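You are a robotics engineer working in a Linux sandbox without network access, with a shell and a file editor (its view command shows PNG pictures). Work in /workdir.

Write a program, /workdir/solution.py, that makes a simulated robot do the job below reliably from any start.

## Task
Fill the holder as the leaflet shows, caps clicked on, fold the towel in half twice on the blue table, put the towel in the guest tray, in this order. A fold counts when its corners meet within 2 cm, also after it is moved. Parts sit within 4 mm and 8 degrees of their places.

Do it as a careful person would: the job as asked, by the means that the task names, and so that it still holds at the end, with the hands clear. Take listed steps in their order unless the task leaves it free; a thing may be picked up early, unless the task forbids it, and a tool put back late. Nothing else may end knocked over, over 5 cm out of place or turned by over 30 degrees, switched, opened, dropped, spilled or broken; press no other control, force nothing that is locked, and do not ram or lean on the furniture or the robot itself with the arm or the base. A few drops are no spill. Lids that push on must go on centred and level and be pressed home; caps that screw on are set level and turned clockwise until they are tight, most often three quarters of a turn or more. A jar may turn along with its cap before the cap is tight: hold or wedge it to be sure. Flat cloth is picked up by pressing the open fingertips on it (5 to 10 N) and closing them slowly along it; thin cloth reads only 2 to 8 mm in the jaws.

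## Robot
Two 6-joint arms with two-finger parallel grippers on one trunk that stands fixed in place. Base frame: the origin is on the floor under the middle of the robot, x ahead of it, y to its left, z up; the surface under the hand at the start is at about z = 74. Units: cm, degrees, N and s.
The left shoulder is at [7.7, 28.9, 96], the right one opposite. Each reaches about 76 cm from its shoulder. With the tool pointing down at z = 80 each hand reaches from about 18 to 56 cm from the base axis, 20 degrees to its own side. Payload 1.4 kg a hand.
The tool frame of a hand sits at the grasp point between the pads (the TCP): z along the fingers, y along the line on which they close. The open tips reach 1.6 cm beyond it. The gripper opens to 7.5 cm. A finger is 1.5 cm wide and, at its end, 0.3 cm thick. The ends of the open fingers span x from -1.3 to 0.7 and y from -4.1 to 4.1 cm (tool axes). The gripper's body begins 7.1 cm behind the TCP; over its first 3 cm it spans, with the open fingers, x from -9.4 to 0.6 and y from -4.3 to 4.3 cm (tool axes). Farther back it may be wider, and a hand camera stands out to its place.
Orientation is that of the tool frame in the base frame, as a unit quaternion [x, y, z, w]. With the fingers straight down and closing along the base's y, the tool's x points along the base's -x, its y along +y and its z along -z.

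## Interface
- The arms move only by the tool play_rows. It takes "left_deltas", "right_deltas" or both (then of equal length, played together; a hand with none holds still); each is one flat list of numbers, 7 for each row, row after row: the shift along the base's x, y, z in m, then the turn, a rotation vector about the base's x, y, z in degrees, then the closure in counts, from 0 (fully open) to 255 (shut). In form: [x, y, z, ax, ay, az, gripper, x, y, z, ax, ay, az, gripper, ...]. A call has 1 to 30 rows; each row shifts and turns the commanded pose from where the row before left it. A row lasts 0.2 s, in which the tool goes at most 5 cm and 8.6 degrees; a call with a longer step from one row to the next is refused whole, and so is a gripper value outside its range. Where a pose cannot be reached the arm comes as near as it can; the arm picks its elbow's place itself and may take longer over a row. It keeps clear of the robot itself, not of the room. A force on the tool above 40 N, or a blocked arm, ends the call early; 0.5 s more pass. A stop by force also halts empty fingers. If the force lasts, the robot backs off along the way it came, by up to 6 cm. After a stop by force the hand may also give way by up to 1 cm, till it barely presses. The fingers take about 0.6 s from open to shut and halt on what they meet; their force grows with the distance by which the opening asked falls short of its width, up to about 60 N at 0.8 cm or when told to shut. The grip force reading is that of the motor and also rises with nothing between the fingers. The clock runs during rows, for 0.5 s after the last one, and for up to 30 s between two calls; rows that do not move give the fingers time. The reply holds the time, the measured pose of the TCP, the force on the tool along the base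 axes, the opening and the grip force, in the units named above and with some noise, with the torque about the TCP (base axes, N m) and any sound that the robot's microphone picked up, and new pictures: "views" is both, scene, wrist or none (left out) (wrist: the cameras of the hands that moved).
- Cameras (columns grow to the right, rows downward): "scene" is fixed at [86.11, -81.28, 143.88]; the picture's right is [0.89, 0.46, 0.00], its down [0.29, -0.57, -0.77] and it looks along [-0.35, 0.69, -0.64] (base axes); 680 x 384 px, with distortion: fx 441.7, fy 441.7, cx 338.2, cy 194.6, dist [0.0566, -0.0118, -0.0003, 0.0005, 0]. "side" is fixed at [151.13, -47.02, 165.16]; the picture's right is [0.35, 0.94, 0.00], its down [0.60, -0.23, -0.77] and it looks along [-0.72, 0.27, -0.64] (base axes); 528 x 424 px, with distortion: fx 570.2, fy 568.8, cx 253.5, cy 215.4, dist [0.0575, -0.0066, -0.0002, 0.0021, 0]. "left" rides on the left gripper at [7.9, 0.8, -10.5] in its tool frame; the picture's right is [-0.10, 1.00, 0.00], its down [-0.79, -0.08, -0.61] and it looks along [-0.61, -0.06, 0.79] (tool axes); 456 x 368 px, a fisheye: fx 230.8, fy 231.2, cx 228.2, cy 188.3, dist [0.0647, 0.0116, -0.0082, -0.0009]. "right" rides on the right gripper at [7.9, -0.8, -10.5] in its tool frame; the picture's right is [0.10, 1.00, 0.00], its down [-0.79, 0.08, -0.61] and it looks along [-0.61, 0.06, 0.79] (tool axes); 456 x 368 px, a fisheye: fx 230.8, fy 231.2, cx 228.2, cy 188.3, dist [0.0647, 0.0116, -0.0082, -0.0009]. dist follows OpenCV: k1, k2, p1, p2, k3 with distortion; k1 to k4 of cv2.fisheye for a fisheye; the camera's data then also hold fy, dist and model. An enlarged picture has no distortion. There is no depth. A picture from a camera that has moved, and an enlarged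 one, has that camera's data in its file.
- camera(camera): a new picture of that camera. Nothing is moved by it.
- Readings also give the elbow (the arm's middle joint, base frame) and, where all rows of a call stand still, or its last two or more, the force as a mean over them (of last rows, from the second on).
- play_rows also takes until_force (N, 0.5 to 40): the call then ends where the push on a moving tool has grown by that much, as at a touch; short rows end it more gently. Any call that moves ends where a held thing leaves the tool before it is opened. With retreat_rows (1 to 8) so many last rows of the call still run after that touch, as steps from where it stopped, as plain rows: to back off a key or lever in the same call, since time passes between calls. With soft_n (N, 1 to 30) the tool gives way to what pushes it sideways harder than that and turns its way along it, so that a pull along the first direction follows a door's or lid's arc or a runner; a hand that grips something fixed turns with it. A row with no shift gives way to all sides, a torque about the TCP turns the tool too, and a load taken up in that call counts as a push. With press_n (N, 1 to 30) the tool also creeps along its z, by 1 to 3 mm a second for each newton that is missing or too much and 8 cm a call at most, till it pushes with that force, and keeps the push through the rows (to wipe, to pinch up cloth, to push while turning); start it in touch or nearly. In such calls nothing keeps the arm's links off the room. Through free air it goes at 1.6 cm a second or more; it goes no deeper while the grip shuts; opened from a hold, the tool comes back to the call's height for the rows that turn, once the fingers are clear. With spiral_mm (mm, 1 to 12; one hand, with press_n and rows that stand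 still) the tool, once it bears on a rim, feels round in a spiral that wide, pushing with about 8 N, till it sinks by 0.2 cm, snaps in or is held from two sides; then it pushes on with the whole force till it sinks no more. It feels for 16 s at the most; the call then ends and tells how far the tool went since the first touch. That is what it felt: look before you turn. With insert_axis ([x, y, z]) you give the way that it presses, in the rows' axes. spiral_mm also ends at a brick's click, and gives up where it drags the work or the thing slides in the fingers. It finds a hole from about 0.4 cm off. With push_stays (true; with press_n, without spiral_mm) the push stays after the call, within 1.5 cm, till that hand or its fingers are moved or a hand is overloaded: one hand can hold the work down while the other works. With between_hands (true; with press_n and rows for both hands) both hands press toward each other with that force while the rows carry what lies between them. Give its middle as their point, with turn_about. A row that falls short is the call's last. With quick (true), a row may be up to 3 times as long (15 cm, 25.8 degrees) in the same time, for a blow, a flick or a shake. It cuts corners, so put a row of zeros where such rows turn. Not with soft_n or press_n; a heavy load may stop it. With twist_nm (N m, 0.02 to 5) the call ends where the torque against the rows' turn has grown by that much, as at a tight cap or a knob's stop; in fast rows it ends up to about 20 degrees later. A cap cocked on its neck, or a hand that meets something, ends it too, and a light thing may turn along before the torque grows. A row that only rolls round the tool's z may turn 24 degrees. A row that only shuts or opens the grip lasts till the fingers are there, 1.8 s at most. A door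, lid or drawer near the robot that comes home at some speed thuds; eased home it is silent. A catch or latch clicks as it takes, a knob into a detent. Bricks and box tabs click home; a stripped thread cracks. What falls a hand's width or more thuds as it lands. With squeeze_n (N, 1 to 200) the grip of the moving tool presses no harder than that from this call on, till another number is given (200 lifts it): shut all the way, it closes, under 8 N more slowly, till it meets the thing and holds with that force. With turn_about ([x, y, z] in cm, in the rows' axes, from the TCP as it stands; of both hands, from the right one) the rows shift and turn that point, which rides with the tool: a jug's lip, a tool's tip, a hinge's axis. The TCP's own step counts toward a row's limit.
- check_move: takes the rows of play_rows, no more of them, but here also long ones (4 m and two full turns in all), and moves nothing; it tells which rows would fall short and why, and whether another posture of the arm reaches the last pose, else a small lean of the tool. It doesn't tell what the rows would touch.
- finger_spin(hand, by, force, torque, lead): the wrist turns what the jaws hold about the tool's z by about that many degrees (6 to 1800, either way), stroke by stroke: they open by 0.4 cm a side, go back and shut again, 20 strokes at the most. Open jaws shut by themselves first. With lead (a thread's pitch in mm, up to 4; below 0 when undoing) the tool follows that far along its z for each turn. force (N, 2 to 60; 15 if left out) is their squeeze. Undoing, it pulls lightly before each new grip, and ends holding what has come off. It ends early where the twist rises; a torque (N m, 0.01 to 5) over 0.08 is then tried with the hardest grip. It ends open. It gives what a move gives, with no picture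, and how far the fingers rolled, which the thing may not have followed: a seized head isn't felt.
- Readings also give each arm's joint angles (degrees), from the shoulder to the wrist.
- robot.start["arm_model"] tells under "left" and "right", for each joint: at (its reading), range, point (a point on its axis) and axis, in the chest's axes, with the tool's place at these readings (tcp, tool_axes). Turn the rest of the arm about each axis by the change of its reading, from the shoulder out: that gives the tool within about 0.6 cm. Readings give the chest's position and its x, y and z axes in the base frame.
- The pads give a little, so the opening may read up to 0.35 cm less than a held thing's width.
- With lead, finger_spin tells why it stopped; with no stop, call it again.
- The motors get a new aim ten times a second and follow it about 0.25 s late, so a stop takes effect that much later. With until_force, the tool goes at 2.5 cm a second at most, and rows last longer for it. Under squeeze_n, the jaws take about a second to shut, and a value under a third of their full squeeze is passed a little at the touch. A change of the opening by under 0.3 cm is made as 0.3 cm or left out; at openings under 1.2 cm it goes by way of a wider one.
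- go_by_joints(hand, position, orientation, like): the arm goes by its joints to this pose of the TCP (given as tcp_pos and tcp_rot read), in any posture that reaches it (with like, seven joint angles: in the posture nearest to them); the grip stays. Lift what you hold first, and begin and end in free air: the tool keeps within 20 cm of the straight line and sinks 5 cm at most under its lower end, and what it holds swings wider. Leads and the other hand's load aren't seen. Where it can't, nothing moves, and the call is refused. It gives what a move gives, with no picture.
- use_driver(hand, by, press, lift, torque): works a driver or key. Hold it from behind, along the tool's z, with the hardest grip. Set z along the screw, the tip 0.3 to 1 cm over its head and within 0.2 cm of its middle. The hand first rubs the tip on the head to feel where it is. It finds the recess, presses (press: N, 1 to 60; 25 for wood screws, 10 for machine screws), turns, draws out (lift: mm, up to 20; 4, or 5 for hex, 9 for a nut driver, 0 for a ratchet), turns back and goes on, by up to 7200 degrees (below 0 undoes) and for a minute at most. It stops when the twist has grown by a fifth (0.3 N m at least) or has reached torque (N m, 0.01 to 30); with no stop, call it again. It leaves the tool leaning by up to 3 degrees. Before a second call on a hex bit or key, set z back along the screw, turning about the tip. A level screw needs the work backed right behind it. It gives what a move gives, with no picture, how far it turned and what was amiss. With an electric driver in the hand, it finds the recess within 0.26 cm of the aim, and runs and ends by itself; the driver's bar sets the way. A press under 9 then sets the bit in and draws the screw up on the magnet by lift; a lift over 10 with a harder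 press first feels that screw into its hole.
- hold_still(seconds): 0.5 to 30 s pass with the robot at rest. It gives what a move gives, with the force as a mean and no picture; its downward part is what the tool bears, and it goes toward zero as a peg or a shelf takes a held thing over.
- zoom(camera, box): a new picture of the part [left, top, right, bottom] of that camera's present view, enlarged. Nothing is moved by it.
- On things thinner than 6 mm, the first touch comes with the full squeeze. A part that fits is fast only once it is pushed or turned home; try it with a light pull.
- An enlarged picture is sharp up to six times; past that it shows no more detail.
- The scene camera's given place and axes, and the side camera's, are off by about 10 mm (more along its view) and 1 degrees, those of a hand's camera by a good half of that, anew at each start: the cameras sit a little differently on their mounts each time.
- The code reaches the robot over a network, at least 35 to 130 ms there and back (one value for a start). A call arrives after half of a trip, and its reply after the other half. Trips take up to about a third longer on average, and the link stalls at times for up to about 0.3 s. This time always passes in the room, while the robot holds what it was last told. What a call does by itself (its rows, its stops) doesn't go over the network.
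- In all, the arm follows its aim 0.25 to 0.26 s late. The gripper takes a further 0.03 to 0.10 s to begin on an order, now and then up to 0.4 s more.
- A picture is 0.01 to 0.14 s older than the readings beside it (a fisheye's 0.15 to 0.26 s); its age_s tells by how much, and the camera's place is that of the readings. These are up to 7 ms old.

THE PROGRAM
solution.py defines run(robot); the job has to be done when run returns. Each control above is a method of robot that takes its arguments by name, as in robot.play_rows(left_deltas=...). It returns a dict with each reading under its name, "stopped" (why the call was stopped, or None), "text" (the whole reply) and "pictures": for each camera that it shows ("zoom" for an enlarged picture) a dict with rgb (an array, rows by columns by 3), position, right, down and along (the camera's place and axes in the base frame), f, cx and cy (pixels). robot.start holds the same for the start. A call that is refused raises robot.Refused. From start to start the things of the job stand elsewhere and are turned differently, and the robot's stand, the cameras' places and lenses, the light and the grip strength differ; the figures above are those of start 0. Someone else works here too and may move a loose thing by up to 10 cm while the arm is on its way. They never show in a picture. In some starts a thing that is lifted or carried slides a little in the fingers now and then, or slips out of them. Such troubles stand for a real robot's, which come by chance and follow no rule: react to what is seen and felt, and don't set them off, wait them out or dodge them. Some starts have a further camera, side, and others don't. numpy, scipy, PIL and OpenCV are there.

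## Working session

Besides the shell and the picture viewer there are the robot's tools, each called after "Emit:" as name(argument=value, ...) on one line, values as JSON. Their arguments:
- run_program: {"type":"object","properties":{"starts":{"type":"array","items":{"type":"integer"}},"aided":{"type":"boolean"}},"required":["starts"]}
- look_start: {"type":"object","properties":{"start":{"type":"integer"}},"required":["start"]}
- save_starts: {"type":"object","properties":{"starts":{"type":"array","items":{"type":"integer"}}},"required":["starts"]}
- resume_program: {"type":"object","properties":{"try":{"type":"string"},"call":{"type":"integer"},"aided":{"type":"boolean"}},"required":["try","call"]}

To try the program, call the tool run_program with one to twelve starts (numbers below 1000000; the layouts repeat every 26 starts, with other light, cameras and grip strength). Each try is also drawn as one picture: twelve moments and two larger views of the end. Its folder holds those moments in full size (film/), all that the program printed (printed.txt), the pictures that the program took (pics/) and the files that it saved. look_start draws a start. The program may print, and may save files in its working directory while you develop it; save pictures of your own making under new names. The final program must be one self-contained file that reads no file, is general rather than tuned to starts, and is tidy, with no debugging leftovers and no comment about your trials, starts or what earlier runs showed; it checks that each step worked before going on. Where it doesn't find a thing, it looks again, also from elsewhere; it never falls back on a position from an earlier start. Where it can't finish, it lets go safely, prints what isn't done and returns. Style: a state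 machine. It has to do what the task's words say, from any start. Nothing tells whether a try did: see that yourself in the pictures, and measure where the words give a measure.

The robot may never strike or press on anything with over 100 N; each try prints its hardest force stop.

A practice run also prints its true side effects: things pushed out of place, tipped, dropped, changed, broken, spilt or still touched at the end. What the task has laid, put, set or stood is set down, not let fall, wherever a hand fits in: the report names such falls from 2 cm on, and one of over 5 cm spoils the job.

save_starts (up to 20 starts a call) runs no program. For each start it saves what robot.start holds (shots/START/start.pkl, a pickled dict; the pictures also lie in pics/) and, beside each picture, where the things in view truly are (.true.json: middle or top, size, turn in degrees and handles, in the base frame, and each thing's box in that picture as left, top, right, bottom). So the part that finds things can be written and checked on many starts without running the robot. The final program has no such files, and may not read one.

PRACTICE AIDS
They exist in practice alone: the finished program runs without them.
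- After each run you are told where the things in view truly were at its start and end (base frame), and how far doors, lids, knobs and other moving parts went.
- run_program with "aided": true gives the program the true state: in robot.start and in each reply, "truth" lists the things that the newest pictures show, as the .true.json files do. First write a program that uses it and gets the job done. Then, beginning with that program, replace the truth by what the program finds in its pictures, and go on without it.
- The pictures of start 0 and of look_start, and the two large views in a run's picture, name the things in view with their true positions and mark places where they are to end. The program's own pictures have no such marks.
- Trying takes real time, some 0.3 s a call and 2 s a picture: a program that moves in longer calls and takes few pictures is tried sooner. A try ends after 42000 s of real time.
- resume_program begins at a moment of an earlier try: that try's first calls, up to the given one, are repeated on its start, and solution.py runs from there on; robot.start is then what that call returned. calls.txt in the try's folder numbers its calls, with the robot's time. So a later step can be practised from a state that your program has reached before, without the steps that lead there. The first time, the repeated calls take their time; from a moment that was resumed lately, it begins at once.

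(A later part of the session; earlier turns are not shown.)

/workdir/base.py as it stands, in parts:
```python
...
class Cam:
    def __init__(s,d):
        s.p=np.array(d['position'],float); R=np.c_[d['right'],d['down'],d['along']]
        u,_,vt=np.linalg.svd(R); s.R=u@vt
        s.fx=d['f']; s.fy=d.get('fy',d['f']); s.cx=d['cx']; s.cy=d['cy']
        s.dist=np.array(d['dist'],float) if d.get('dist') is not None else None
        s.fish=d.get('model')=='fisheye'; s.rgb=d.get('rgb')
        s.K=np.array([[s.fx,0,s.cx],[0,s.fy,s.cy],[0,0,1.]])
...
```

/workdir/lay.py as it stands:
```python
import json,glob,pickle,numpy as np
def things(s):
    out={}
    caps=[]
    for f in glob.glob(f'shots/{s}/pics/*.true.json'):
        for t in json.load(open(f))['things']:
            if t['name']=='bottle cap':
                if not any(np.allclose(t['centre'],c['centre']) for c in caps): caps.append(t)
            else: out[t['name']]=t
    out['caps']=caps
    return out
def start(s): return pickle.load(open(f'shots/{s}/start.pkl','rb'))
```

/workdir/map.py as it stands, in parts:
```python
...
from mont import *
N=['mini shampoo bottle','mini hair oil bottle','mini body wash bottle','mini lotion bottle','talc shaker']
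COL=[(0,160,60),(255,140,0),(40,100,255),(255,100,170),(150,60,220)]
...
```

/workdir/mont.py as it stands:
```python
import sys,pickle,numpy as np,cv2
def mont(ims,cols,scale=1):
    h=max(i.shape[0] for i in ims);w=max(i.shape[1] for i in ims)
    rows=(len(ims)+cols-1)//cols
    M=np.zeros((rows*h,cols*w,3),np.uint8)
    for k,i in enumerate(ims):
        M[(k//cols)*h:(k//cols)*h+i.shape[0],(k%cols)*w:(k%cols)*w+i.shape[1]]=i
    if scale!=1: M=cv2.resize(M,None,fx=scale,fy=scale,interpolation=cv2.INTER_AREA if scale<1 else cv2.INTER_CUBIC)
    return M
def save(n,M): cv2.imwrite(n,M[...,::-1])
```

View /workdir/v/a.png

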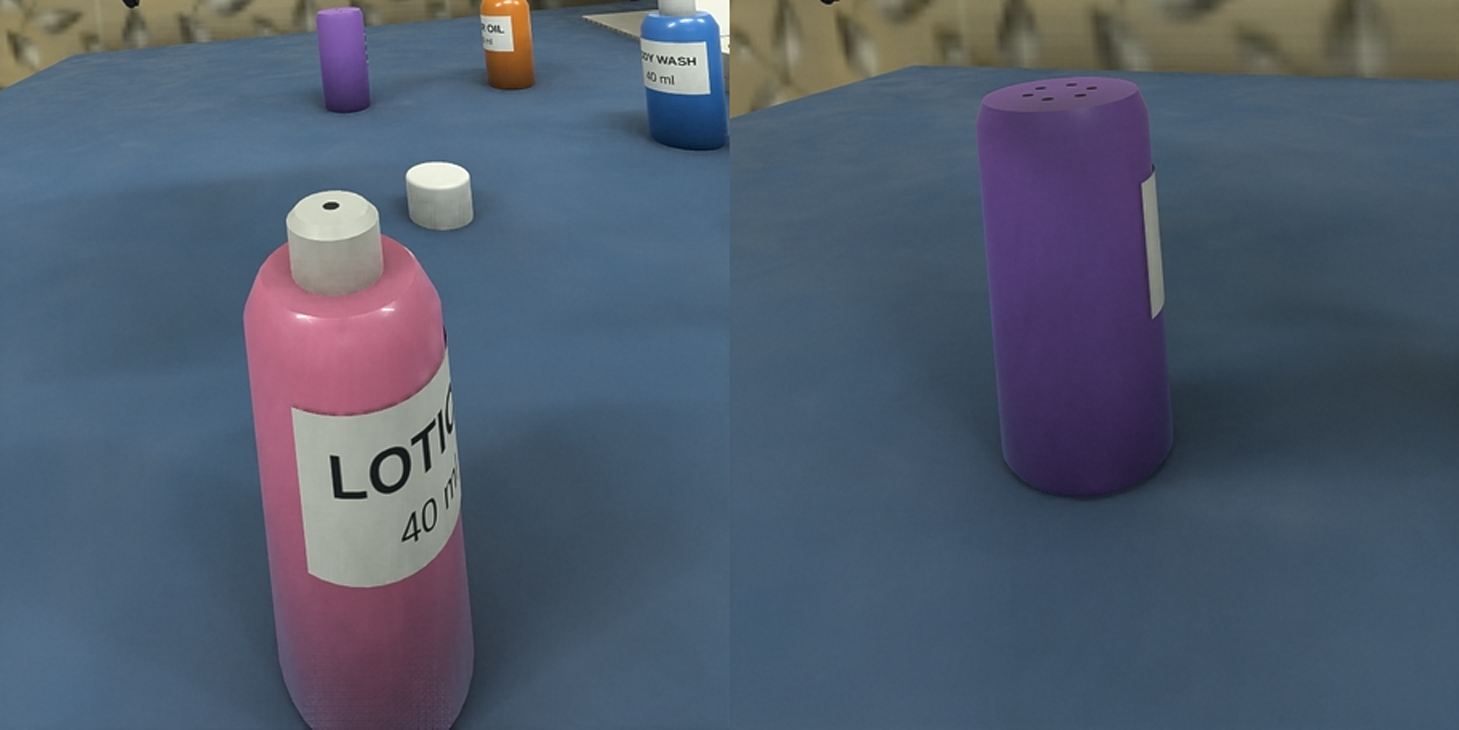

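```bash
cd /workdir; mkdir -p src
cat > src/a_geometry.py <<'E'
"""Fill the bottle holder, click the caps on, fold the towel twice and lay it in the guest tray.

The cameras calibrate the arms on the things that stand on the table; a state machine then works
through the job and looks after every step. Units: cm, degrees, N. Poses are 4 x 4 matrices.
"""
import cv2
import numpy as np
from scipy import ndimage
from scipy.spatial.transform import Rotation

HANDS = ('left', 'right')
UP = np.array([0.0, 0.0, 1.0])
TABLE_Z = 74.0


class Trouble(Exception):
    """A step did not go as planned; the state machine decides what comes next."""


# ---------------------------------------------------------------------------------------------
# Geometry
# ---------------------------------------------------------------------------------------------

def norm(v):
    return np.linalg.norm(v, axis=-1)


def unit(v):
    return v / (norm(v)[..., None] + 1e-12)


def wrap(degrees):
    return (degrees + 180) % 360 - 180


def azimuth(v):
    return np.degrees(np.arctan2(v[..., 1], v[..., 0]))


def level(degrees):
    """The level unit vector with this azimuth."""
    a = np.radians(degrees)
    return np.stack([np.cos(a), np.sin(a), 0 * a], -1)


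def at_height(point, z):
    return np.array([point[0], point[1], z], float)


def shift(v):
    v = np.asarray(v, float)
    pose = np.tile(np.eye(4), v.shape[:-1] + (1, 1))
    pose[..., :3, 3] = v
    return pose


def turn(axis, degrees):
    """Rotation about x (0), y (1) or z (2); takes arrays of angles too."""
    a = np.radians(degrees)
    i, j = (axis + 1) % 3, (axis + 2) % 3
    pose = np.tile(np.eye(4), np.shape(a) + (1, 1))
    pose[..., i, i] = pose[..., j, j] = np.cos(a)
    pose[..., j, i] = np.sin(a)
    pose[..., i, j] = -np.sin(a)
    return pose


def twist(step):
    """Pose from a shift (first three numbers) and a rotation vector (last three)."""
    pose = shift(step[:3])
    pose[:3, :3] = Rotation.from_rotvec(step[3:], degrees=True).as_matrix()
    return pose


def difference(a, b):
    """Shift and rotation vector, along the base axes, that lead from pose a to pose b."""
    spin = Rotation.from_matrix(b[..., :3, :3] @ np.swapaxes(a[..., :3, :3], -1, -2))
    return np.concatenate([b[..., :3, 3] - a[..., :3, 3], spin.as_rotvec(degrees=True)], -1)


def stepped(pose, step):
    """The pose, shifted and turned in place along the base axes."""
    moved = twist(step) @ pose
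    moved[:3, 3] = pose[:3, 3] + step[:3]
    return moved


def between(a, b, shares):
    step = difference(a, b)
    return np.array([stepped(a, step * share) for share in shares])


def raised(pose, height):
    return shift(np.multiply.outer(height, UP)) @ pose


def carry(pose, points):
    return np.asarray(points, float) @ np.swapaxes(pose[..., :3, :3], -1, -2) + (
        pose[..., None, :3, 3] if pose.ndim > 2 else pose[:3, 3])


def place(pose):
    return pose[..., :3, 3]


def flat_pose(x, y, yaw, z=TABLE_Z):
    return shift([x, y, z]) @ turn(2, yaw)


def grid(*axes):
    return np.stack(np.meshgrid(*axes, indexing='ij'), -1).reshape(-1, len(axes)).astype(float)


inverse = np.linalg.inv
FINGERS_DOWN = np.diag([-1.0, 1.0, -1.0, 1.0])


def tool_pose(point, heading, tilt=0.0, roll=0.0):
    """Fingers down, then tilted so that they point toward the heading."""
    return shift(point) @ turn(2, heading) @ turn(1, -np.asarray(tilt)) @ turn(2, roll) @ FINGERS_DOWN


class Linkage:
    """Kinematics of one arm: yaw, three pitches, a sideways swing and a roll."""

    AXES = (2, 1, 1, 1, 0, 2)
    OFFSETS = ((0, 0, 0), (2, 0, 0), (0, 0, 26.4), (24.5, 0, 6), (0, 0, -7.4), (0, 0, 0))
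    TCP = np.array([4.4, 0, 16.63])
    # Mass (kg), the link that bears it and its place on that link.
    MASSES = ((1.2, 1, (0, 0, 13.2)), (0.9, 2, (12.2, 0, 3)), (0.45, 3, (0, 0, -3.7)),
              (0.4, 4, (0, 0, -3)), (0.55, 5, (-0.5, 0, -9)))

    def __init__(self, hand):
        self.side = 1 if hand == 'left' else -1
        self.base = np.array([6.0, 30.0 * self.side, 96.0])
        self.low = np.array([-160.5 - 12.5 * self.side, -88, -88, -178, -88, -118])
        self.high = np.array([160.5 - 12.5 * self.side, 118, 85, -2, 88, 118])

    def angles(self, reading):
        q, side = reading, self.side
        return np.array([-side * q[0], q[1], q[3] - 90, q[4] - 90, side * (q[5] - 90), side * q[6]])

    def links(self, angles):
        """Poses of the six links and of the tool."""
        pose, poses = shift(self.base), []
        for joint, (axis, offset) in enumerate(zip(self.AXES, self.OFFSETS)):
            pose = pose @ shift(offset) @ turn(axis, angles[..., joint])
            poses.append(pose)
        return np.stack(poses + [pose @ FINGERS_DOWN @ shift(self.TCP)], -3)

    def tool(self, angles):
        return self.links(angles)[..., 6, :, :]

    def joint_axes(self, links):
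        return np.stack([links[..., joint, :3, axis] for joint, axis in enumerate(self.AXES)], -2)

    def torques(self, angles):
        """What gravity asks of each joint, in N m."""
        links = self.links(angles)
        axes, total = self.joint_axes(links), np.zeros(angles.shape)
        for mass, link, point in self.MASSES:
            lever = place(links[..., link, :, :] @ shift(point))[..., None, :] - place(links)[..., :6, :]
            total += (np.cross(lever, -0.0981 * mass * UP) * axes).sum(-1) * (np.arange(6) <= link)
        return total

    def solve(self, pose):
        """Joint angles for tool poses, and how far the elbow is bent (below 0: out of reach)."""
        wrist = place(pose @ shift(-self.TCP)) - self.base
        yaw = azimuth(wrist)
        m = turn(2, -yaw) @ pose @ FINGERS_DOWN
        swing = -np.arcsin(np.clip(m[..., 1, 2], -1, 1))
        pitch = np.arctan2(m[..., 0, 2], m[..., 2, 2])
        roll = np.arctan2(m[..., 1, 0], m[..., 1, 1])
        out = norm(wrist[..., :2]) - 2 + 7.4 * np.sin(pitch)
        high = wrist[..., 2] + 7.4 * np.cos(pitch)
        upper, fore = 26.4, np.hypot(24.5, 6)
        cosine = (out ** 2 + high ** 2 - upper ** 2 - fore ** 2) / (2 * upper * fore)
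        bend = np.arccos(np.clip(cosine, -1, 1))
        shoulder = np.arctan2(out, high) - np.arctan2(fore * np.sin(bend), upper + fore * np.cos(bend))
        elbow = bend - np.pi / 2 + np.arctan2(6, 24.5)
        rest = np.degrees(np.stack([shoulder, elbow, pitch - shoulder - elbow, swing, roll], -1))
        return (wrap(np.concatenate([np.asarray(yaw)[..., None], rest], -1)),
                np.where(cosine < 1, np.degrees(bend), -99.0))

    def slack(self, angles):
        """Degrees left to the nearest joint limit or to the stretched elbow."""
        limits = np.minimum(angles - self.low, self.high - angles).min(-1)
        return np.minimum(limits, (angles[..., 2] + 72) / 2)


E
cat > src/b_vision.py <<'E'
# ---------------------------------------------------------------------------------------------
# Pictures
# ---------------------------------------------------------------------------------------------

GREEN, ORANGE, BLUE, PINK, PURPLE, WHITE, TABLE, YELLOW, BROWN, OTHER, DARK, UNSEEN = range(12)
BOTTLES = (GREEN, ORANGE, BLUE, PINK, PURPLE)
CAP = WHITE
NAMES = ('shampoo', 'hair oil', 'body wash', 'lotion', 'talc', 'cap')

# Each colour is a segment in the plane of log(R/G) and log(B/G), counted from the table's blue.
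PALETTE = ((GREEN, (-0.20, -0.50), (-0.65, -0.68)), (GREEN, (-0.25, -0.35), (-0.55, -0.60)),
           (ORANGE, (0.66, -0.80), (0.85, -1.45)), (BLUE, (-0.33, 0.20), (-0.65, 0.33)),
           (PINK, (0.60, -0.04), (0.85, 0.05)), (PURPLE, (0.45, 0.27), (0.62, 0.46)),
           (WHITE, (0.19, -0.20), (0.27, -0.33)), (TABLE, (-0.06, 0.03), (0.04, -0.04)),
           (YELLOW, (0.39, -0.75), (0.50, -1.60)), (BROWN, (0.50, -0.52), (0.58, -0.66)),
           (OTHER, (0.30, -0.48), (0.34, -0.56)))
RING_COLOURS = ((GREEN, TABLE), (ORANGE, BROWN), (BLUE, TABLE), (PINK, PURPLE), (PURPLE, PINK, TABLE))

# Round things as (radius, height) from their foot.
BODY = ((1.45, 0.0), (1.6, 0.2), (1.6, 5.4), (1.27, 6.0))
NECK = ((0.7, 6.0), (0.7, 7.0), (0.55, 7.2))
SHAKER = ((1.45, 0.0), (1.6, 0.2), (1.6, 6.2), (1.5, 6.6))
LID = ((1.25, 0.0), (1.25, 1.55), (1.1, 1.7))
RING = ((2.2, 0.0),)
CIRCLE = level(np.arange(0.0, 360.0, 10.0))


def colour_table():
    chroma = grid(*[(np.arange(256) - 128) / 64] * 2)
    distance = np.full((len(chroma), DARK), 9.0)
    for colour, start, end in PALETTE:
        along = np.subtract(end, start)
        share = np.clip((chroma - start) @ along / (along @ along), 0, 1)
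        distance[:, colour] = np.minimum(distance[:, colour], norm(chroma - start - share[:, None] * along))
    return distance.argmin(1).astype(np.uint8).reshape(256, 256)


COLOUR_TABLE = colour_table()


class View:
    """A picture with its lens, its camera's pose and a colour label for each pixel."""

    def __init__(self, picture, blue=None):
        u, _, vt = np.linalg.svd(np.c_[picture['right'], picture['down'], picture['along']])
        self.given = shift(picture['position'])
        self.given[:3, :3] = u @ vt
        self.pose = self.given
        self.focal = np.array([picture['f'], picture.get('fy', picture['f'])], float)
        self.centre = np.array([picture['cx'], picture['cy']], float)
        self.fisheye = picture.get('model') == 'fisheye'
        self.k = np.zeros(5) if picture.get('dist') is None else np.array(picture['dist'], float)
        self.image = cv2.GaussianBlur(picture['rgb'].astype(np.float32), (0, 0), 0.7)
        self.size = np.array(self.image.shape[1::-1])
        logs, light = np.log(self.image + 4), self.image.max(-1)
        chroma = logs[..., ::2] - logs[..., 1:2]
        self.blue = self.table_blue(chroma[::3, ::3].reshape(-1, 2), light[::3, ::3].ravel(), blue)
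        index = np.clip((chroma - self.blue[:2]) * 64 + 128.5, 0, 255).astype(np.uint8)
        self.labels = COLOUR_TABLE[index[..., 0], index[..., 1]]
        dull = np.isin(self.labels, (WHITE, OTHER, BROWN))
        self.labels[light < self.blue[2] * np.where(dull, 0.62, 0.22)] = DARK

    @staticmethod
    def table_blue(chroma, light, known):
        """Chroma and brightness of the table in this picture: the reference for all colours."""
        guess = np.array([-0.21, 0.18, 105.0]) if known is None else known
        near = (norm(chroma - guess[:2]) < (0.2 if known is None else 0.06)) & (light > 40)
        if near.mean() < (0.03 if known is None else 0.08):
            return guess
        for _ in range(5):
            middle = np.median(chroma[near], 0)
            near = (norm(chroma - middle) < 0.09) & (light > 40)
        return np.r_[middle, np.median(light[near])]

    @property
    def eye(self):
        return self.pose[:3, 3]

    def scale(self, point):
        """Pixels to the cm at that point."""
        return self.focal[0] / norm(point - self.eye)

    def project(self, points):
        local = (np.asarray(points, float) - self.eye) @ self.pose[:3, :3]
        k, side = self.k, local[..., :2]
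        if self.fisheye:
            radius = norm(side) + 1e-9
            angle = np.minimum(np.arctan2(radius, local[..., 2]), 1.5)
            xy = side * (angle * np.polyval(np.r_[k[::-1], 1], angle ** 2) / radius)[..., None]
        else:
            xy = self.distort(np.clip(side / np.maximum(local[..., 2:], 1e-3), -1.2, 1.2))
        return xy * self.focal + self.centre

    def distort(self, xy):
        k, square = self.k, (xy ** 2).sum(-1, keepdims=True)
        radial = 1 + square * (k[0] + square * (k[1] + square * k[4]))
        return xy * (radial + 2 * (xy @ k[[3, 2]])[..., None]) + square * k[[3, 2]]

    def bearing(self, pixels):
        """Unit vectors in the camera's own axes."""
        seen = (np.asarray(pixels, float) - self.centre) / self.focal
        if self.fisheye:
            radius = angle = norm(seen)[..., None] + 1e-9
            for _ in range(8):
                angle = radius / np.polyval(np.r_[self.k[::-1], 1], angle ** 2)
            return np.concatenate([seen / radius * np.sin(angle), np.cos(angle)], -1)
        xy = seen
        for _ in range(6):
            xy = xy + seen - self.distort(xy)
        return unit(np.concatenate([xy, np.ones_like(xy[..., :1])], -1))

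    def ray(self, pixels):
        return self.bearing(pixels) @ self.pose[:3, :3].T

    def on_plane(self, pixels, z):
        ray = self.ray(pixels)
        return self.eye + ray * (z - self.eye[2]) / ray[..., 2:]

    @staticmethod
    def sample(image, pixels, fill=0, blend=cv2.INTER_LINEAR):
        flat = np.asarray(pixels, np.float32).reshape(-1, 2)
        rows = np.resize(flat, (len(flat) // 512 + 1, 512, 2))
        values = cv2.remap(image, rows, None, blend, borderMode=cv2.BORDER_CONSTANT, borderValue=(fill,) * 3)
        return values.reshape(-1, *image.shape[2:])[:len(flat)].reshape(np.shape(pixels)[:-1] + image.shape[2:])

    def label(self, pixels):
        return self.sample(self.labels, pixels, UNSEEN, cv2.INTER_NEAREST)

    def label_at(self, points):
        return self.label(self.project(points))

    def hull(self, points):
        return cv2.convexHull(self.project(points).astype(np.float32))[:, 0]


def solid(profile):
    return np.concatenate([CIRCLE * radius + height * UP for radius, height in profile])


def shape_of(kind):
    """Parts of a thing, each as profile, colours and the height under which it is ignored."""
    if kind == CAP:
        return [(LID, (WHITE,), -1)]
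    if kind == PURPLE:
        return [(SHAKER, (PURPLE, WHITE), -1)]
    return [(BODY, (kind, WHITE), -1), (NECK, (WHITE,), -1)]


def middle_of(kind):
    return UP * (0.85 if kind == CAP else 3.3)


def hulls_of(view, shape, pose):
    return [view.hull(carry(pose, solid(profile))) for profile, _, _ in shape]


def inside(polygon, pixels, margin=0.0):
    """Which pixels lie in a convex polygon that has been grown by the margin."""
    sides = np.roll(polygon, -1, 0) - polygon
    outward = unit(np.c_[sides[:, 1], -sides[:, 0]])
    return ((pixels[:, None] - polygon) * outward).sum(-1).max(1) < margin


def silhouette(view, profile, pose, count):
    """Evenly spread points on a part's outline, in its own axes, and their normals in the picture."""
    points = solid(profile)
    pixels = view.project(carry(pose, points))
    start = cv2.convexHull(pixels.astype(np.float32), returnPoints=False)[:, 0]
    end = np.roll(start, -1)
    sides = pixels[end] - pixels[start]
    way = np.r_[0, np.cumsum(norm(sides) + 1e-9)]
    steps = (np.arange(count) + 0.5) / count * way[-1]
    k = np.searchsorted(way, steps) - 1
    share = ((steps - way[k]) / (way[k + 1] - way[k]))[:, None]
    return points[start[k]] * (1 - share) + points[end[k]] * share, unit(np.c_[sides[k, 1], -sides[k, 0]])


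def find_edges(view, pixels, normals, reach, colours):
    """How far along each normal the given colours end, and how clear that edge is (0 to 1)."""
    step = max(0.5, reach / 14)
    width = max(2, round(2.5 / step))
    count = int(reach / step) + width + 3
    way = np.arange(-count, count + 1) * step
    lines = pixels[:, None] + normals[:, None] * way[:, None]
    labels = view.label(lines)
    kernel = np.r_[np.ones(width), 0, -np.ones(width)] / width
    drop = ndimage.correlate1d(np.isin(labels, colours).astype(float), kernel, axis=1, mode='nearest')
    hidden = ndimage.correlate1d((labels >= DARK).astype(float), np.maximum(-kernel, 0), axis=1, mode='nearest')
    best = (drop * (1 - 0.4 * (way / reach) ** 2) * (abs(way) <= reach)).argmax(1)
    slope = norm(np.gradient(view.sample(view.image, lines), axis=1))
    offset = way[best]
    for _ in range(3):
        weight = slope ** 2 * np.exp(-0.5 * ((way - offset[:, None]) / max(1.5, step * 1.2)) ** 2) + 1e-9
        offset = weight @ way / weight.sum(1)
    row = np.arange(len(pixels))
    return offset, np.clip((drop[row, best] - 0.4) / 0.4, 0, 1) * (hidden[row, best] < 0.6)


def trace(view, shape, pose, reach, covers):
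    """A thing's visible outline: its points, their normals, the measured pixels and their weights."""
    hulls, found = hulls_of(view, shape, pose), []
    for index, (profile, colours, floor) in enumerate(shape):
        points, normals = silhouette(view, profile, pose, 24 if index else 48)
        pixels = view.project(carry(pose, points))
        keep = points[:, 2] > floor
        for hull in list(covers) + hulls[index + 1:]:
            keep &= ~inside(hull, pixels, 1.5)
        if keep.any():
            offset, weight = find_edges(view, pixels[keep], normals[keep], reach, colours)
            found.append((points[keep], normals[keep], pixels[keep] + normals[keep] * offset[:, None], weight))
    return [np.concatenate(column) for column in zip(*found)]


def fit_outline(view, shape, pose, freedom, reach, covers=()):
    """Moves a thing within the given freedoms (steps of one sigma) till its outline fits the picture.

    Gives the pose, the share of the outline that fits, and the sum of the normals' outer products.
    """
    freedom = np.asarray(freedom, float)
    scale = view.scale(place(pose))
    amounts, nudges = np.zeros(len(freedom)), np.eye(len(freedom)) * 1e-3
    for pixels_off in (max(reach * scale, 3), max(reach * scale / 2.5, 2.5), max(0.12 * scale, 2)):
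        outline = trace(view, shape, stepped(pose, amounts @ freedom), pixels_off, covers)
        if not outline or outline[3].sum() < 4:
            return pose, 0.0, np.zeros((2, 2))
        points, normals, measured, clear = outline
        misses = [((view.project(carry(stepped(pose, (amounts + nudge) @ freedom), points)) - measured)
                   * normals).sum(1) for nudge in np.vstack([0 * amounts, nudges])]
        slopes, change = (np.array(misses[1:]) - misses[0]).T / 1e-3, 0 * amounts
        for widen in (3, 2, 1, 1, 1, 1):
            miss = misses[0] + slopes @ change
            weight = clear / (1 + (miss / (widen * max(pixels_off / 3, 0.8))) ** 2) ** 2
            normal = slopes.T @ (slopes * weight[:, None]) + np.eye(len(amounts))
            change = -np.linalg.solve(normal, amounts + slopes.T @ (weight * misses[0]))
        amounts = amounts + change
    good = clear * (abs(misses[0] + slopes @ change) < max(1.1, 0.09 * scale))
    return stepped(pose, amounts @ freedom), good.sum() / max(len(good), 24), (normals * good[:, None]).T @ normals


def spot(view, shape, pose, reach, covers=()):
    """Fits an outline by sliding it across the line of sight."""
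    sight = unit(place(pose) - view.eye)
    across = unit(np.cross(sight, view.pose[:3, 1]))
    freedom = np.c_[5 * np.array([across, np.cross(sight, across)]), np.zeros((2, 3))]
    return fit_outline(view, shape, pose, freedom, reach, covers)


def best_match(view, kind, pose, reach):
    """Slides a standing thing's mask over the labels near its pose: the best pose and its score."""
    scale = view.scale(place(pose))
    hulls = hulls_of(view, shape_of(kind), pose)
    corners, zoom = np.concatenate(hulls), min(1, 5 / scale)
    rim = max(2, round(0.5 * scale * zoom))
    origin = corners.min(0) - (rim + 1) / zoom
    size = np.ceil((corners.max(0) - origin) * zoom + rim + 2).astype(int)
    if size.max() > 200 or size.min() < 5:
        return pose, -1.0
    masks = [cv2.fillConvexPoly(np.zeros(size[::-1], np.uint8), np.round((hull - origin) * zoom * 16).astype(np.int32),
                                1, shift=4) for hull in hulls]
    whole = np.max(masks, 0)
    inner = cv2.dilate(whole, np.ones((3, 3), np.uint8)) if rim > 2 else whole
    around = cv2.dilate(whole, cv2.getStructuringElement(cv2.MORPH_ELLIPSE, (2 * rim + 1,) * 2)) > inner
    span = int(reach * scale * zoom) + 1
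    window = np.stack(np.meshgrid(np.arange(-span, size[0] + span), np.arange(-span, size[1] + span)), -1)
    labels = view.label(window / zoom + origin)

    def cover(mask, values):
        table = np.array([values.get(colour, 0) for colour in range(UNSEEN + 1)], np.float32)
        return cv2.matchTemplate(table[labels], mask.astype(np.float32), cv2.TM_CCORR) / max(mask.sum(), 1)

    if kind == CAP:
        nearby = {WHITE: 1.2, YELLOW: 0.8, OTHER: 0.6, BROWN: 0.4, DARK: 0.3, UNSEEN: 0.3}
        score = cover(whole, {WHITE: 1}) - cover(around, {**dict.fromkeys(BOTTLES, 0.2), **nearby})
    else:
        body = masks[0] > masks[1] if len(masks) > 1 else whole
        score = (np.minimum(cover(body, {kind: 2.5}), cover(body, {kind: 1, WHITE: 0.8, DARK: 0.3}))
                 - cover(around, {kind: 1.2, WHITE: 0.6, OTHER: 0.4, BROWN: 0.5}))
        if len(masks) > 1:
            score -= 0.25 * (1 - cover(masks[1], {WHITE: 1, OTHER: 0.7}))
    row, column = np.unravel_index(score.argmax(), score.shape)
    middle = place(pose) + middle_of(kind)
    moved = view.on_plane(view.project(middle) + np.array([column - span, row - span]) / zoom, middle[2])
    return shift(moved - middle_of(kind)), float(score[row, column])


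def detect(view, kind):
    """All things of a kind that stand on the table: foot, quality and the spread of their normals."""
    _, _, stats, centres = cv2.connectedComponentsWithStats((view.labels == kind).astype(np.uint8))
    middle, found = middle_of(kind), []
    for area, centre in zip(stats[1:, 4], centres[1:]):
        if area < 8 or view.ray(centre)[2] > -0.12:
            continue
        point = view.on_plane(centre, TABLE_Z + middle[2])
        if norm(point[:2] - (25, 0)) > 85 or not 1.5 < area / view.scale(point) ** 2 < (14 if kind == CAP else 70):
            continue
        pose, score = best_match(view, kind, shift(point - middle), 1.2 if kind == CAP else 3)
        if score < 0.42:
            continue
        pose, quality, spread = spot(view, shape_of(kind), pose, 0.5)
        foot = view.on_plane(view.project(place(pose) + middle), TABLE_Z + middle[2]) - middle
        if quality > 0.4 and all(norm(foot - other[0]) > 2 for other in found):
            found.append((foot, quality * score, spread))
    return sorted(found, key=lambda sighting: -sighting[1])


def match_plan(views, z, template, centre, reach, yaws, cell=0.5):
    """Searches for a flat pattern at height z. Gives x, y, yaw and the score of the best place.

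    The template lists groups of points, each with the worth of the colours that may show there.
    """
    margin = int(max(norm(points).max() for points, _ in template) / cell) + 2
    count = 2 * int(reach / cell) + 1
    axis = (np.arange(count + 2 * margin) - margin - count // 2) * cell
    cells = grid(axis + centre[0], axis + centre[1], [z])
    labels = np.array([view.label_at(cells) for view in views])
    seen = np.maximum((labels < DARK).sum(0), 1)
    maps = []
    for _, values in template:
        table = np.array([values.get(colour, 0) for colour in range(UNSEEN + 1)], np.float32)
        maps.append((table[labels].sum(0) / seen).astype(np.float32).reshape(len(axis), -1))
    best = np.array([0, 0, 0, -np.inf])
    for yaw in yaws:
        score = np.zeros((count, count), np.float32)
        for (points, _), worth in zip(template, maps):
            steps = np.round(points @ turn(2, yaw)[:2, :2].T / cell).astype(int) + margin
            score += sum(worth[i:i + count, j:j + count] for i, j in steps) / len(points)
        score = cv2.GaussianBlur(score, (3, 3), 0.6)
        i, j = np.unravel_index(score.argmax(), score.shape)
        if score[i, j] > best[3]:
            best = np.array([centre[0] + axis[i + margin], centre[1] + axis[j + margin], yaw, score[i, j]])
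    return best[:3], best[3]


def fingertip(view, guess, reach=26, fine=4):
    """The pixel of the very end of a dark finger that points up in the picture, if it stands out."""
    left, top = int(guess[0]) - reach, int(guess[1]) - reach
    patch = view.image[top:top + 3 * reach, left:left + 2 * reach].max(-1)
    light = cv2.resize(patch, None, fx=fine, fy=fine, interpolation=cv2.INTER_CUBIC)
    _, blobs = cv2.connectedComponents((light < 0.6 * view.blue[2]).astype(np.uint8))
    sizes = np.bincount(blobs[-1], minlength=2)[1:]
    finger = blobs == sizes.argmax() + 1
    row = finger.any(1).argmax()
    if not sizes.any() or row < 5 * fine:
        return None
    column = int(np.flatnonzero(finger[row]).mean())
    corner = np.array([max(0, column - 7 * fine), row - 4 * fine])
    window = np.s_[corner[1]:row + 7 * fine, corner[0]:column + 7 * fine]
    near = cv2.dilate(finger.astype(np.uint8), np.ones((4 * fine + 1,) * 2, np.uint8))[window] > 0
    light = light[window]
    if (~near).sum() < 50 or np.percentile(light[~near], 90) > 1.25 * np.percentile(light[~near], 10):
        return None
    rows, columns = np.nonzero(near & (light < (np.median(light[~near]) + np.median(light[finger[window]])) / 2))
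    end = rows <= rows.min() + 2 * fine
    tip = rows.min() + np.searchsorted(np.cumsum(np.bincount(rows[end] - rows.min())), fine * fine)
    return (corner + [columns[end].mean() + 0.5, tip + 0.5]) / fine - 0.5 + [left, top]


E
cat > build.py <<'E'
import glob,sys
src=''.join(open(f).read() for f in sorted(glob.glob('/workdir/src/[a-z]_*.py')))
open('/workdir/core.py','w').write(src)
if len(sys.argv)>1:
    extra=''.join('\n'+open('/workdir/'+f).read() for f in sys.argv[1:] if f!='final')
    open('/workdir/solution.py','w').write(src.rstrip()+'\n'+extra)
E
python build.py; cat > p1.py <<'E'
from core import *
import pickle
from scipy.optimize import least_squares
from mont import *
np.set_printoptions(precision=3,suppress=True,linewidth=170)
def mk(d,blue=None): return View(dict(position=d['p'],right=d['R'][:,0],down=d['R'][:,1],along=d['R'][:,2],f=d['fx'],cx=d['cx'],cy=d['cy'],rgb=d['rgb']),blue)
D=[(PINK if 'lotion' in n else PURPLE,mk(d),c) for n,c,d in pickle.load(open('runs/012_start9/prof.pkl','rb'))]
import json
j=json.load(open('runs/010_start18/pics/020_zoom.json')); j['rgb']=cv2.imread('runs/010_start18/pics/020_zoom.png')[...,::-1]
from lay import things
D.append((GREEN,View(j),np.array(things(18)['mini shampoo bottle']['centre'])))
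j=json.load(open('runs/010_start18/pics/014_zoom.json')); j['rgb']=cv2.imread('runs/010_start18/pics/014_zoom.png')[...,::-1]
v=View(j); D.append((CAP,v,v.on_plane([235,225],74.85)))
ims=[]
for kind,v,c in D:
    pose=shift(at_height(c,74))
    pose,sc=best_match(v,kind,pose,3)
    fr=np.diag([1,1,1,3,3,1e-3])
    for r in(.6,.3,.15): pose,q,_=fit_outline(v,shape_of(kind),pose,fr,r)
    print(kind,sc,q,place(pose))
    im=cv2.resize(v.image.astype(np.uint8),None,fx=2,fy=2,interpolation=cv2.INTER_CUBIC)
    for pr,_,_ in shape_of(kind):
        for p in v.project(carry(pose,solid(pr))): cv2.circle(im,tuple(((p+.25)*2).round().astype(int)),1,(255,255,0),-1)
    ims.append(im[:,200:700])
save('v/a.png',mont(ims,4))
E
python p1.py
```

```text
3 0.5038613095450876 0.7794117647058824 [37.88  41.245 74.355]
4 0.7634902818810162 0.9791666666666666 [67.187 40.494 74.19 ]
0 0.5909121152379977 0.7352941176470589 [38.992 35.518 74.34 ]
5 0.8822720555330483 0.9791666666666666 [53.582 48.544 74.367]
```

View /workdir/v/a.png

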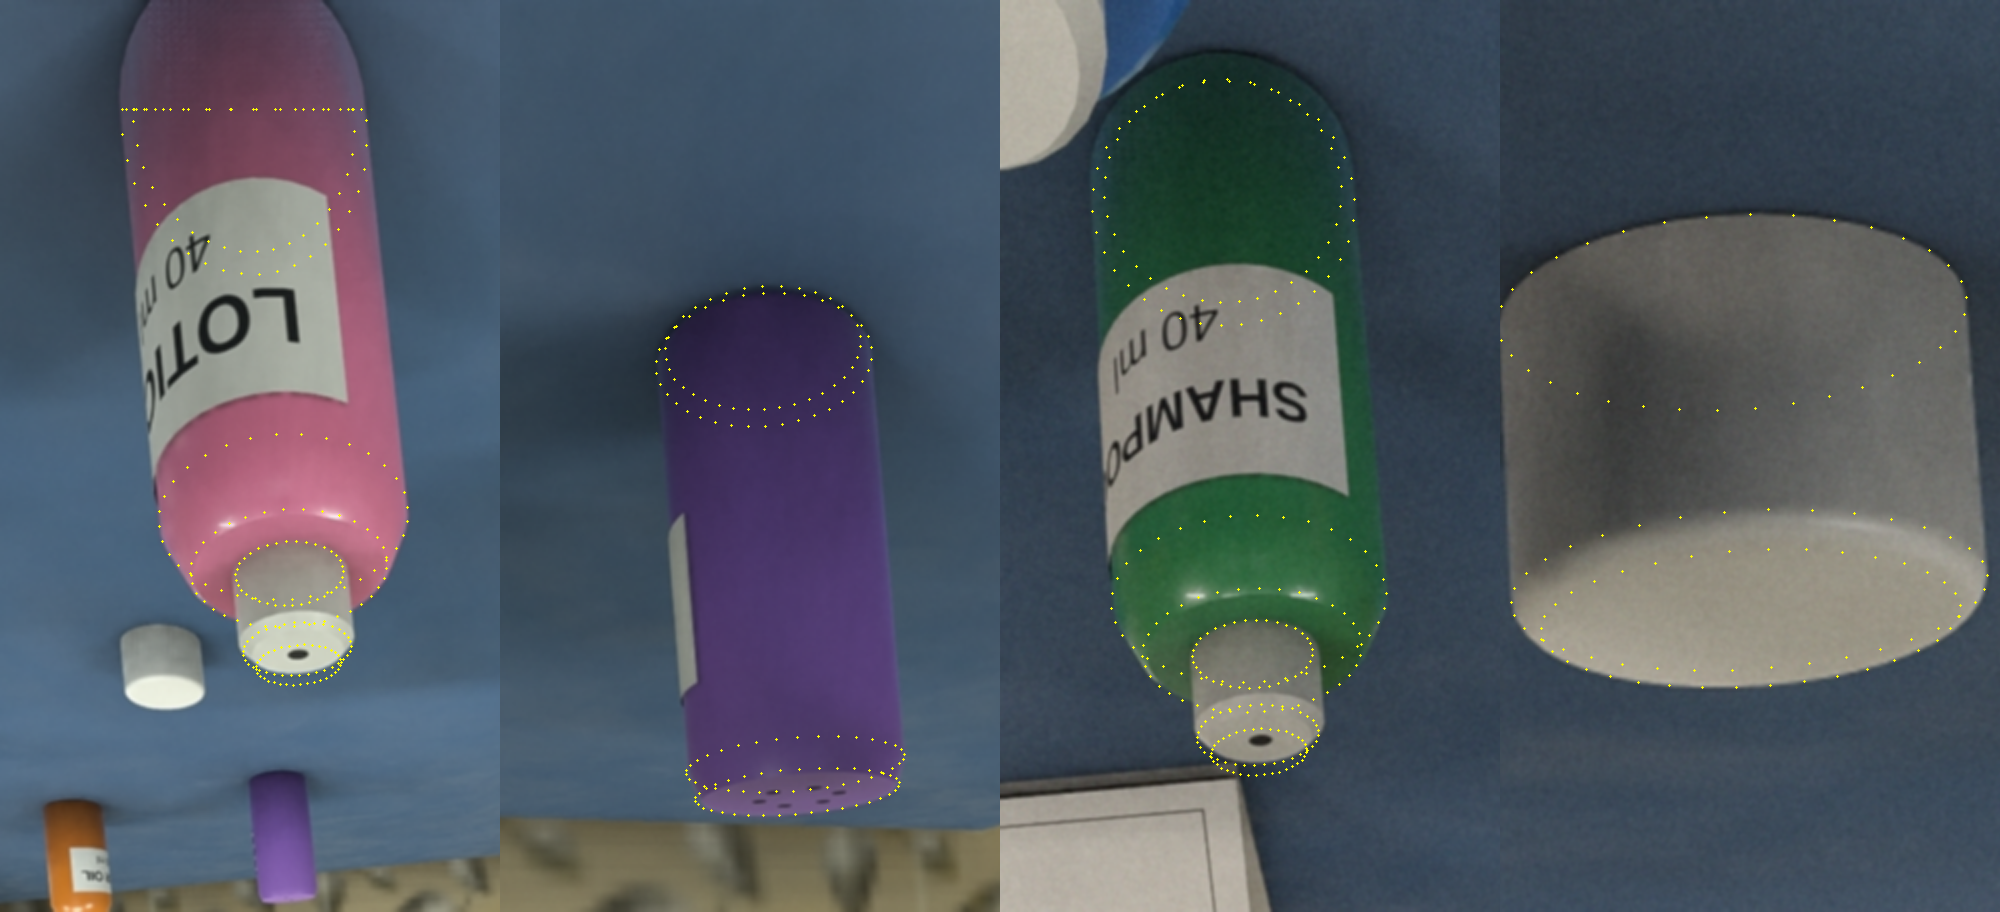

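```bash
cd /workdir; python - <<'E'
s=open('src/b_vision.py').read()
s=s.replace("BODY = ((1.45, 0.0), (1.6, 0.2), (1.6, 5.4), (1.27, 6.0))","BODY = ((1.45, 0.0), (1.6, 0.2), (1.6, 5.6), (1.28, 6.2))")
s=s.replace("NECK = ((0.7, 6.0), (0.7, 7.0), (0.55, 7.2))","NECK = ((0.72, 6.2), (0.72, 7.0), (0.57, 7.2))")
s=s.replace("xy = self.distort(np.clip(side / np.maximum(local[..., 2:], 1e-3), -1.2, 1.2))","xy = self.distort(np.clip(side / np.maximum(local[..., 2:], 1e-3), -9, 9))")
s=s.replace("k, square = self.k, (xy ** 2).sum(-1, keepdims=True)","k, square = self.k, np.minimum((xy ** 2).sum(-1, keepdims=True), 2)")
open('src/b_vision.py','w').write(s)
E
python build.py; python p1.py
```

```text
3 0.5611646919063562 0.8623188405797102 [37.806 41.24  74.193]
4 0.7634902818810162 0.9791666666666666 [67.187 40.494 74.19 ]
0 0.6021494686590503 0.9338235294117647 [38.789 35.477 74.174]
5 0.8822720555330483 0.9791666666666666 [53.582 48.544 74.367]
```

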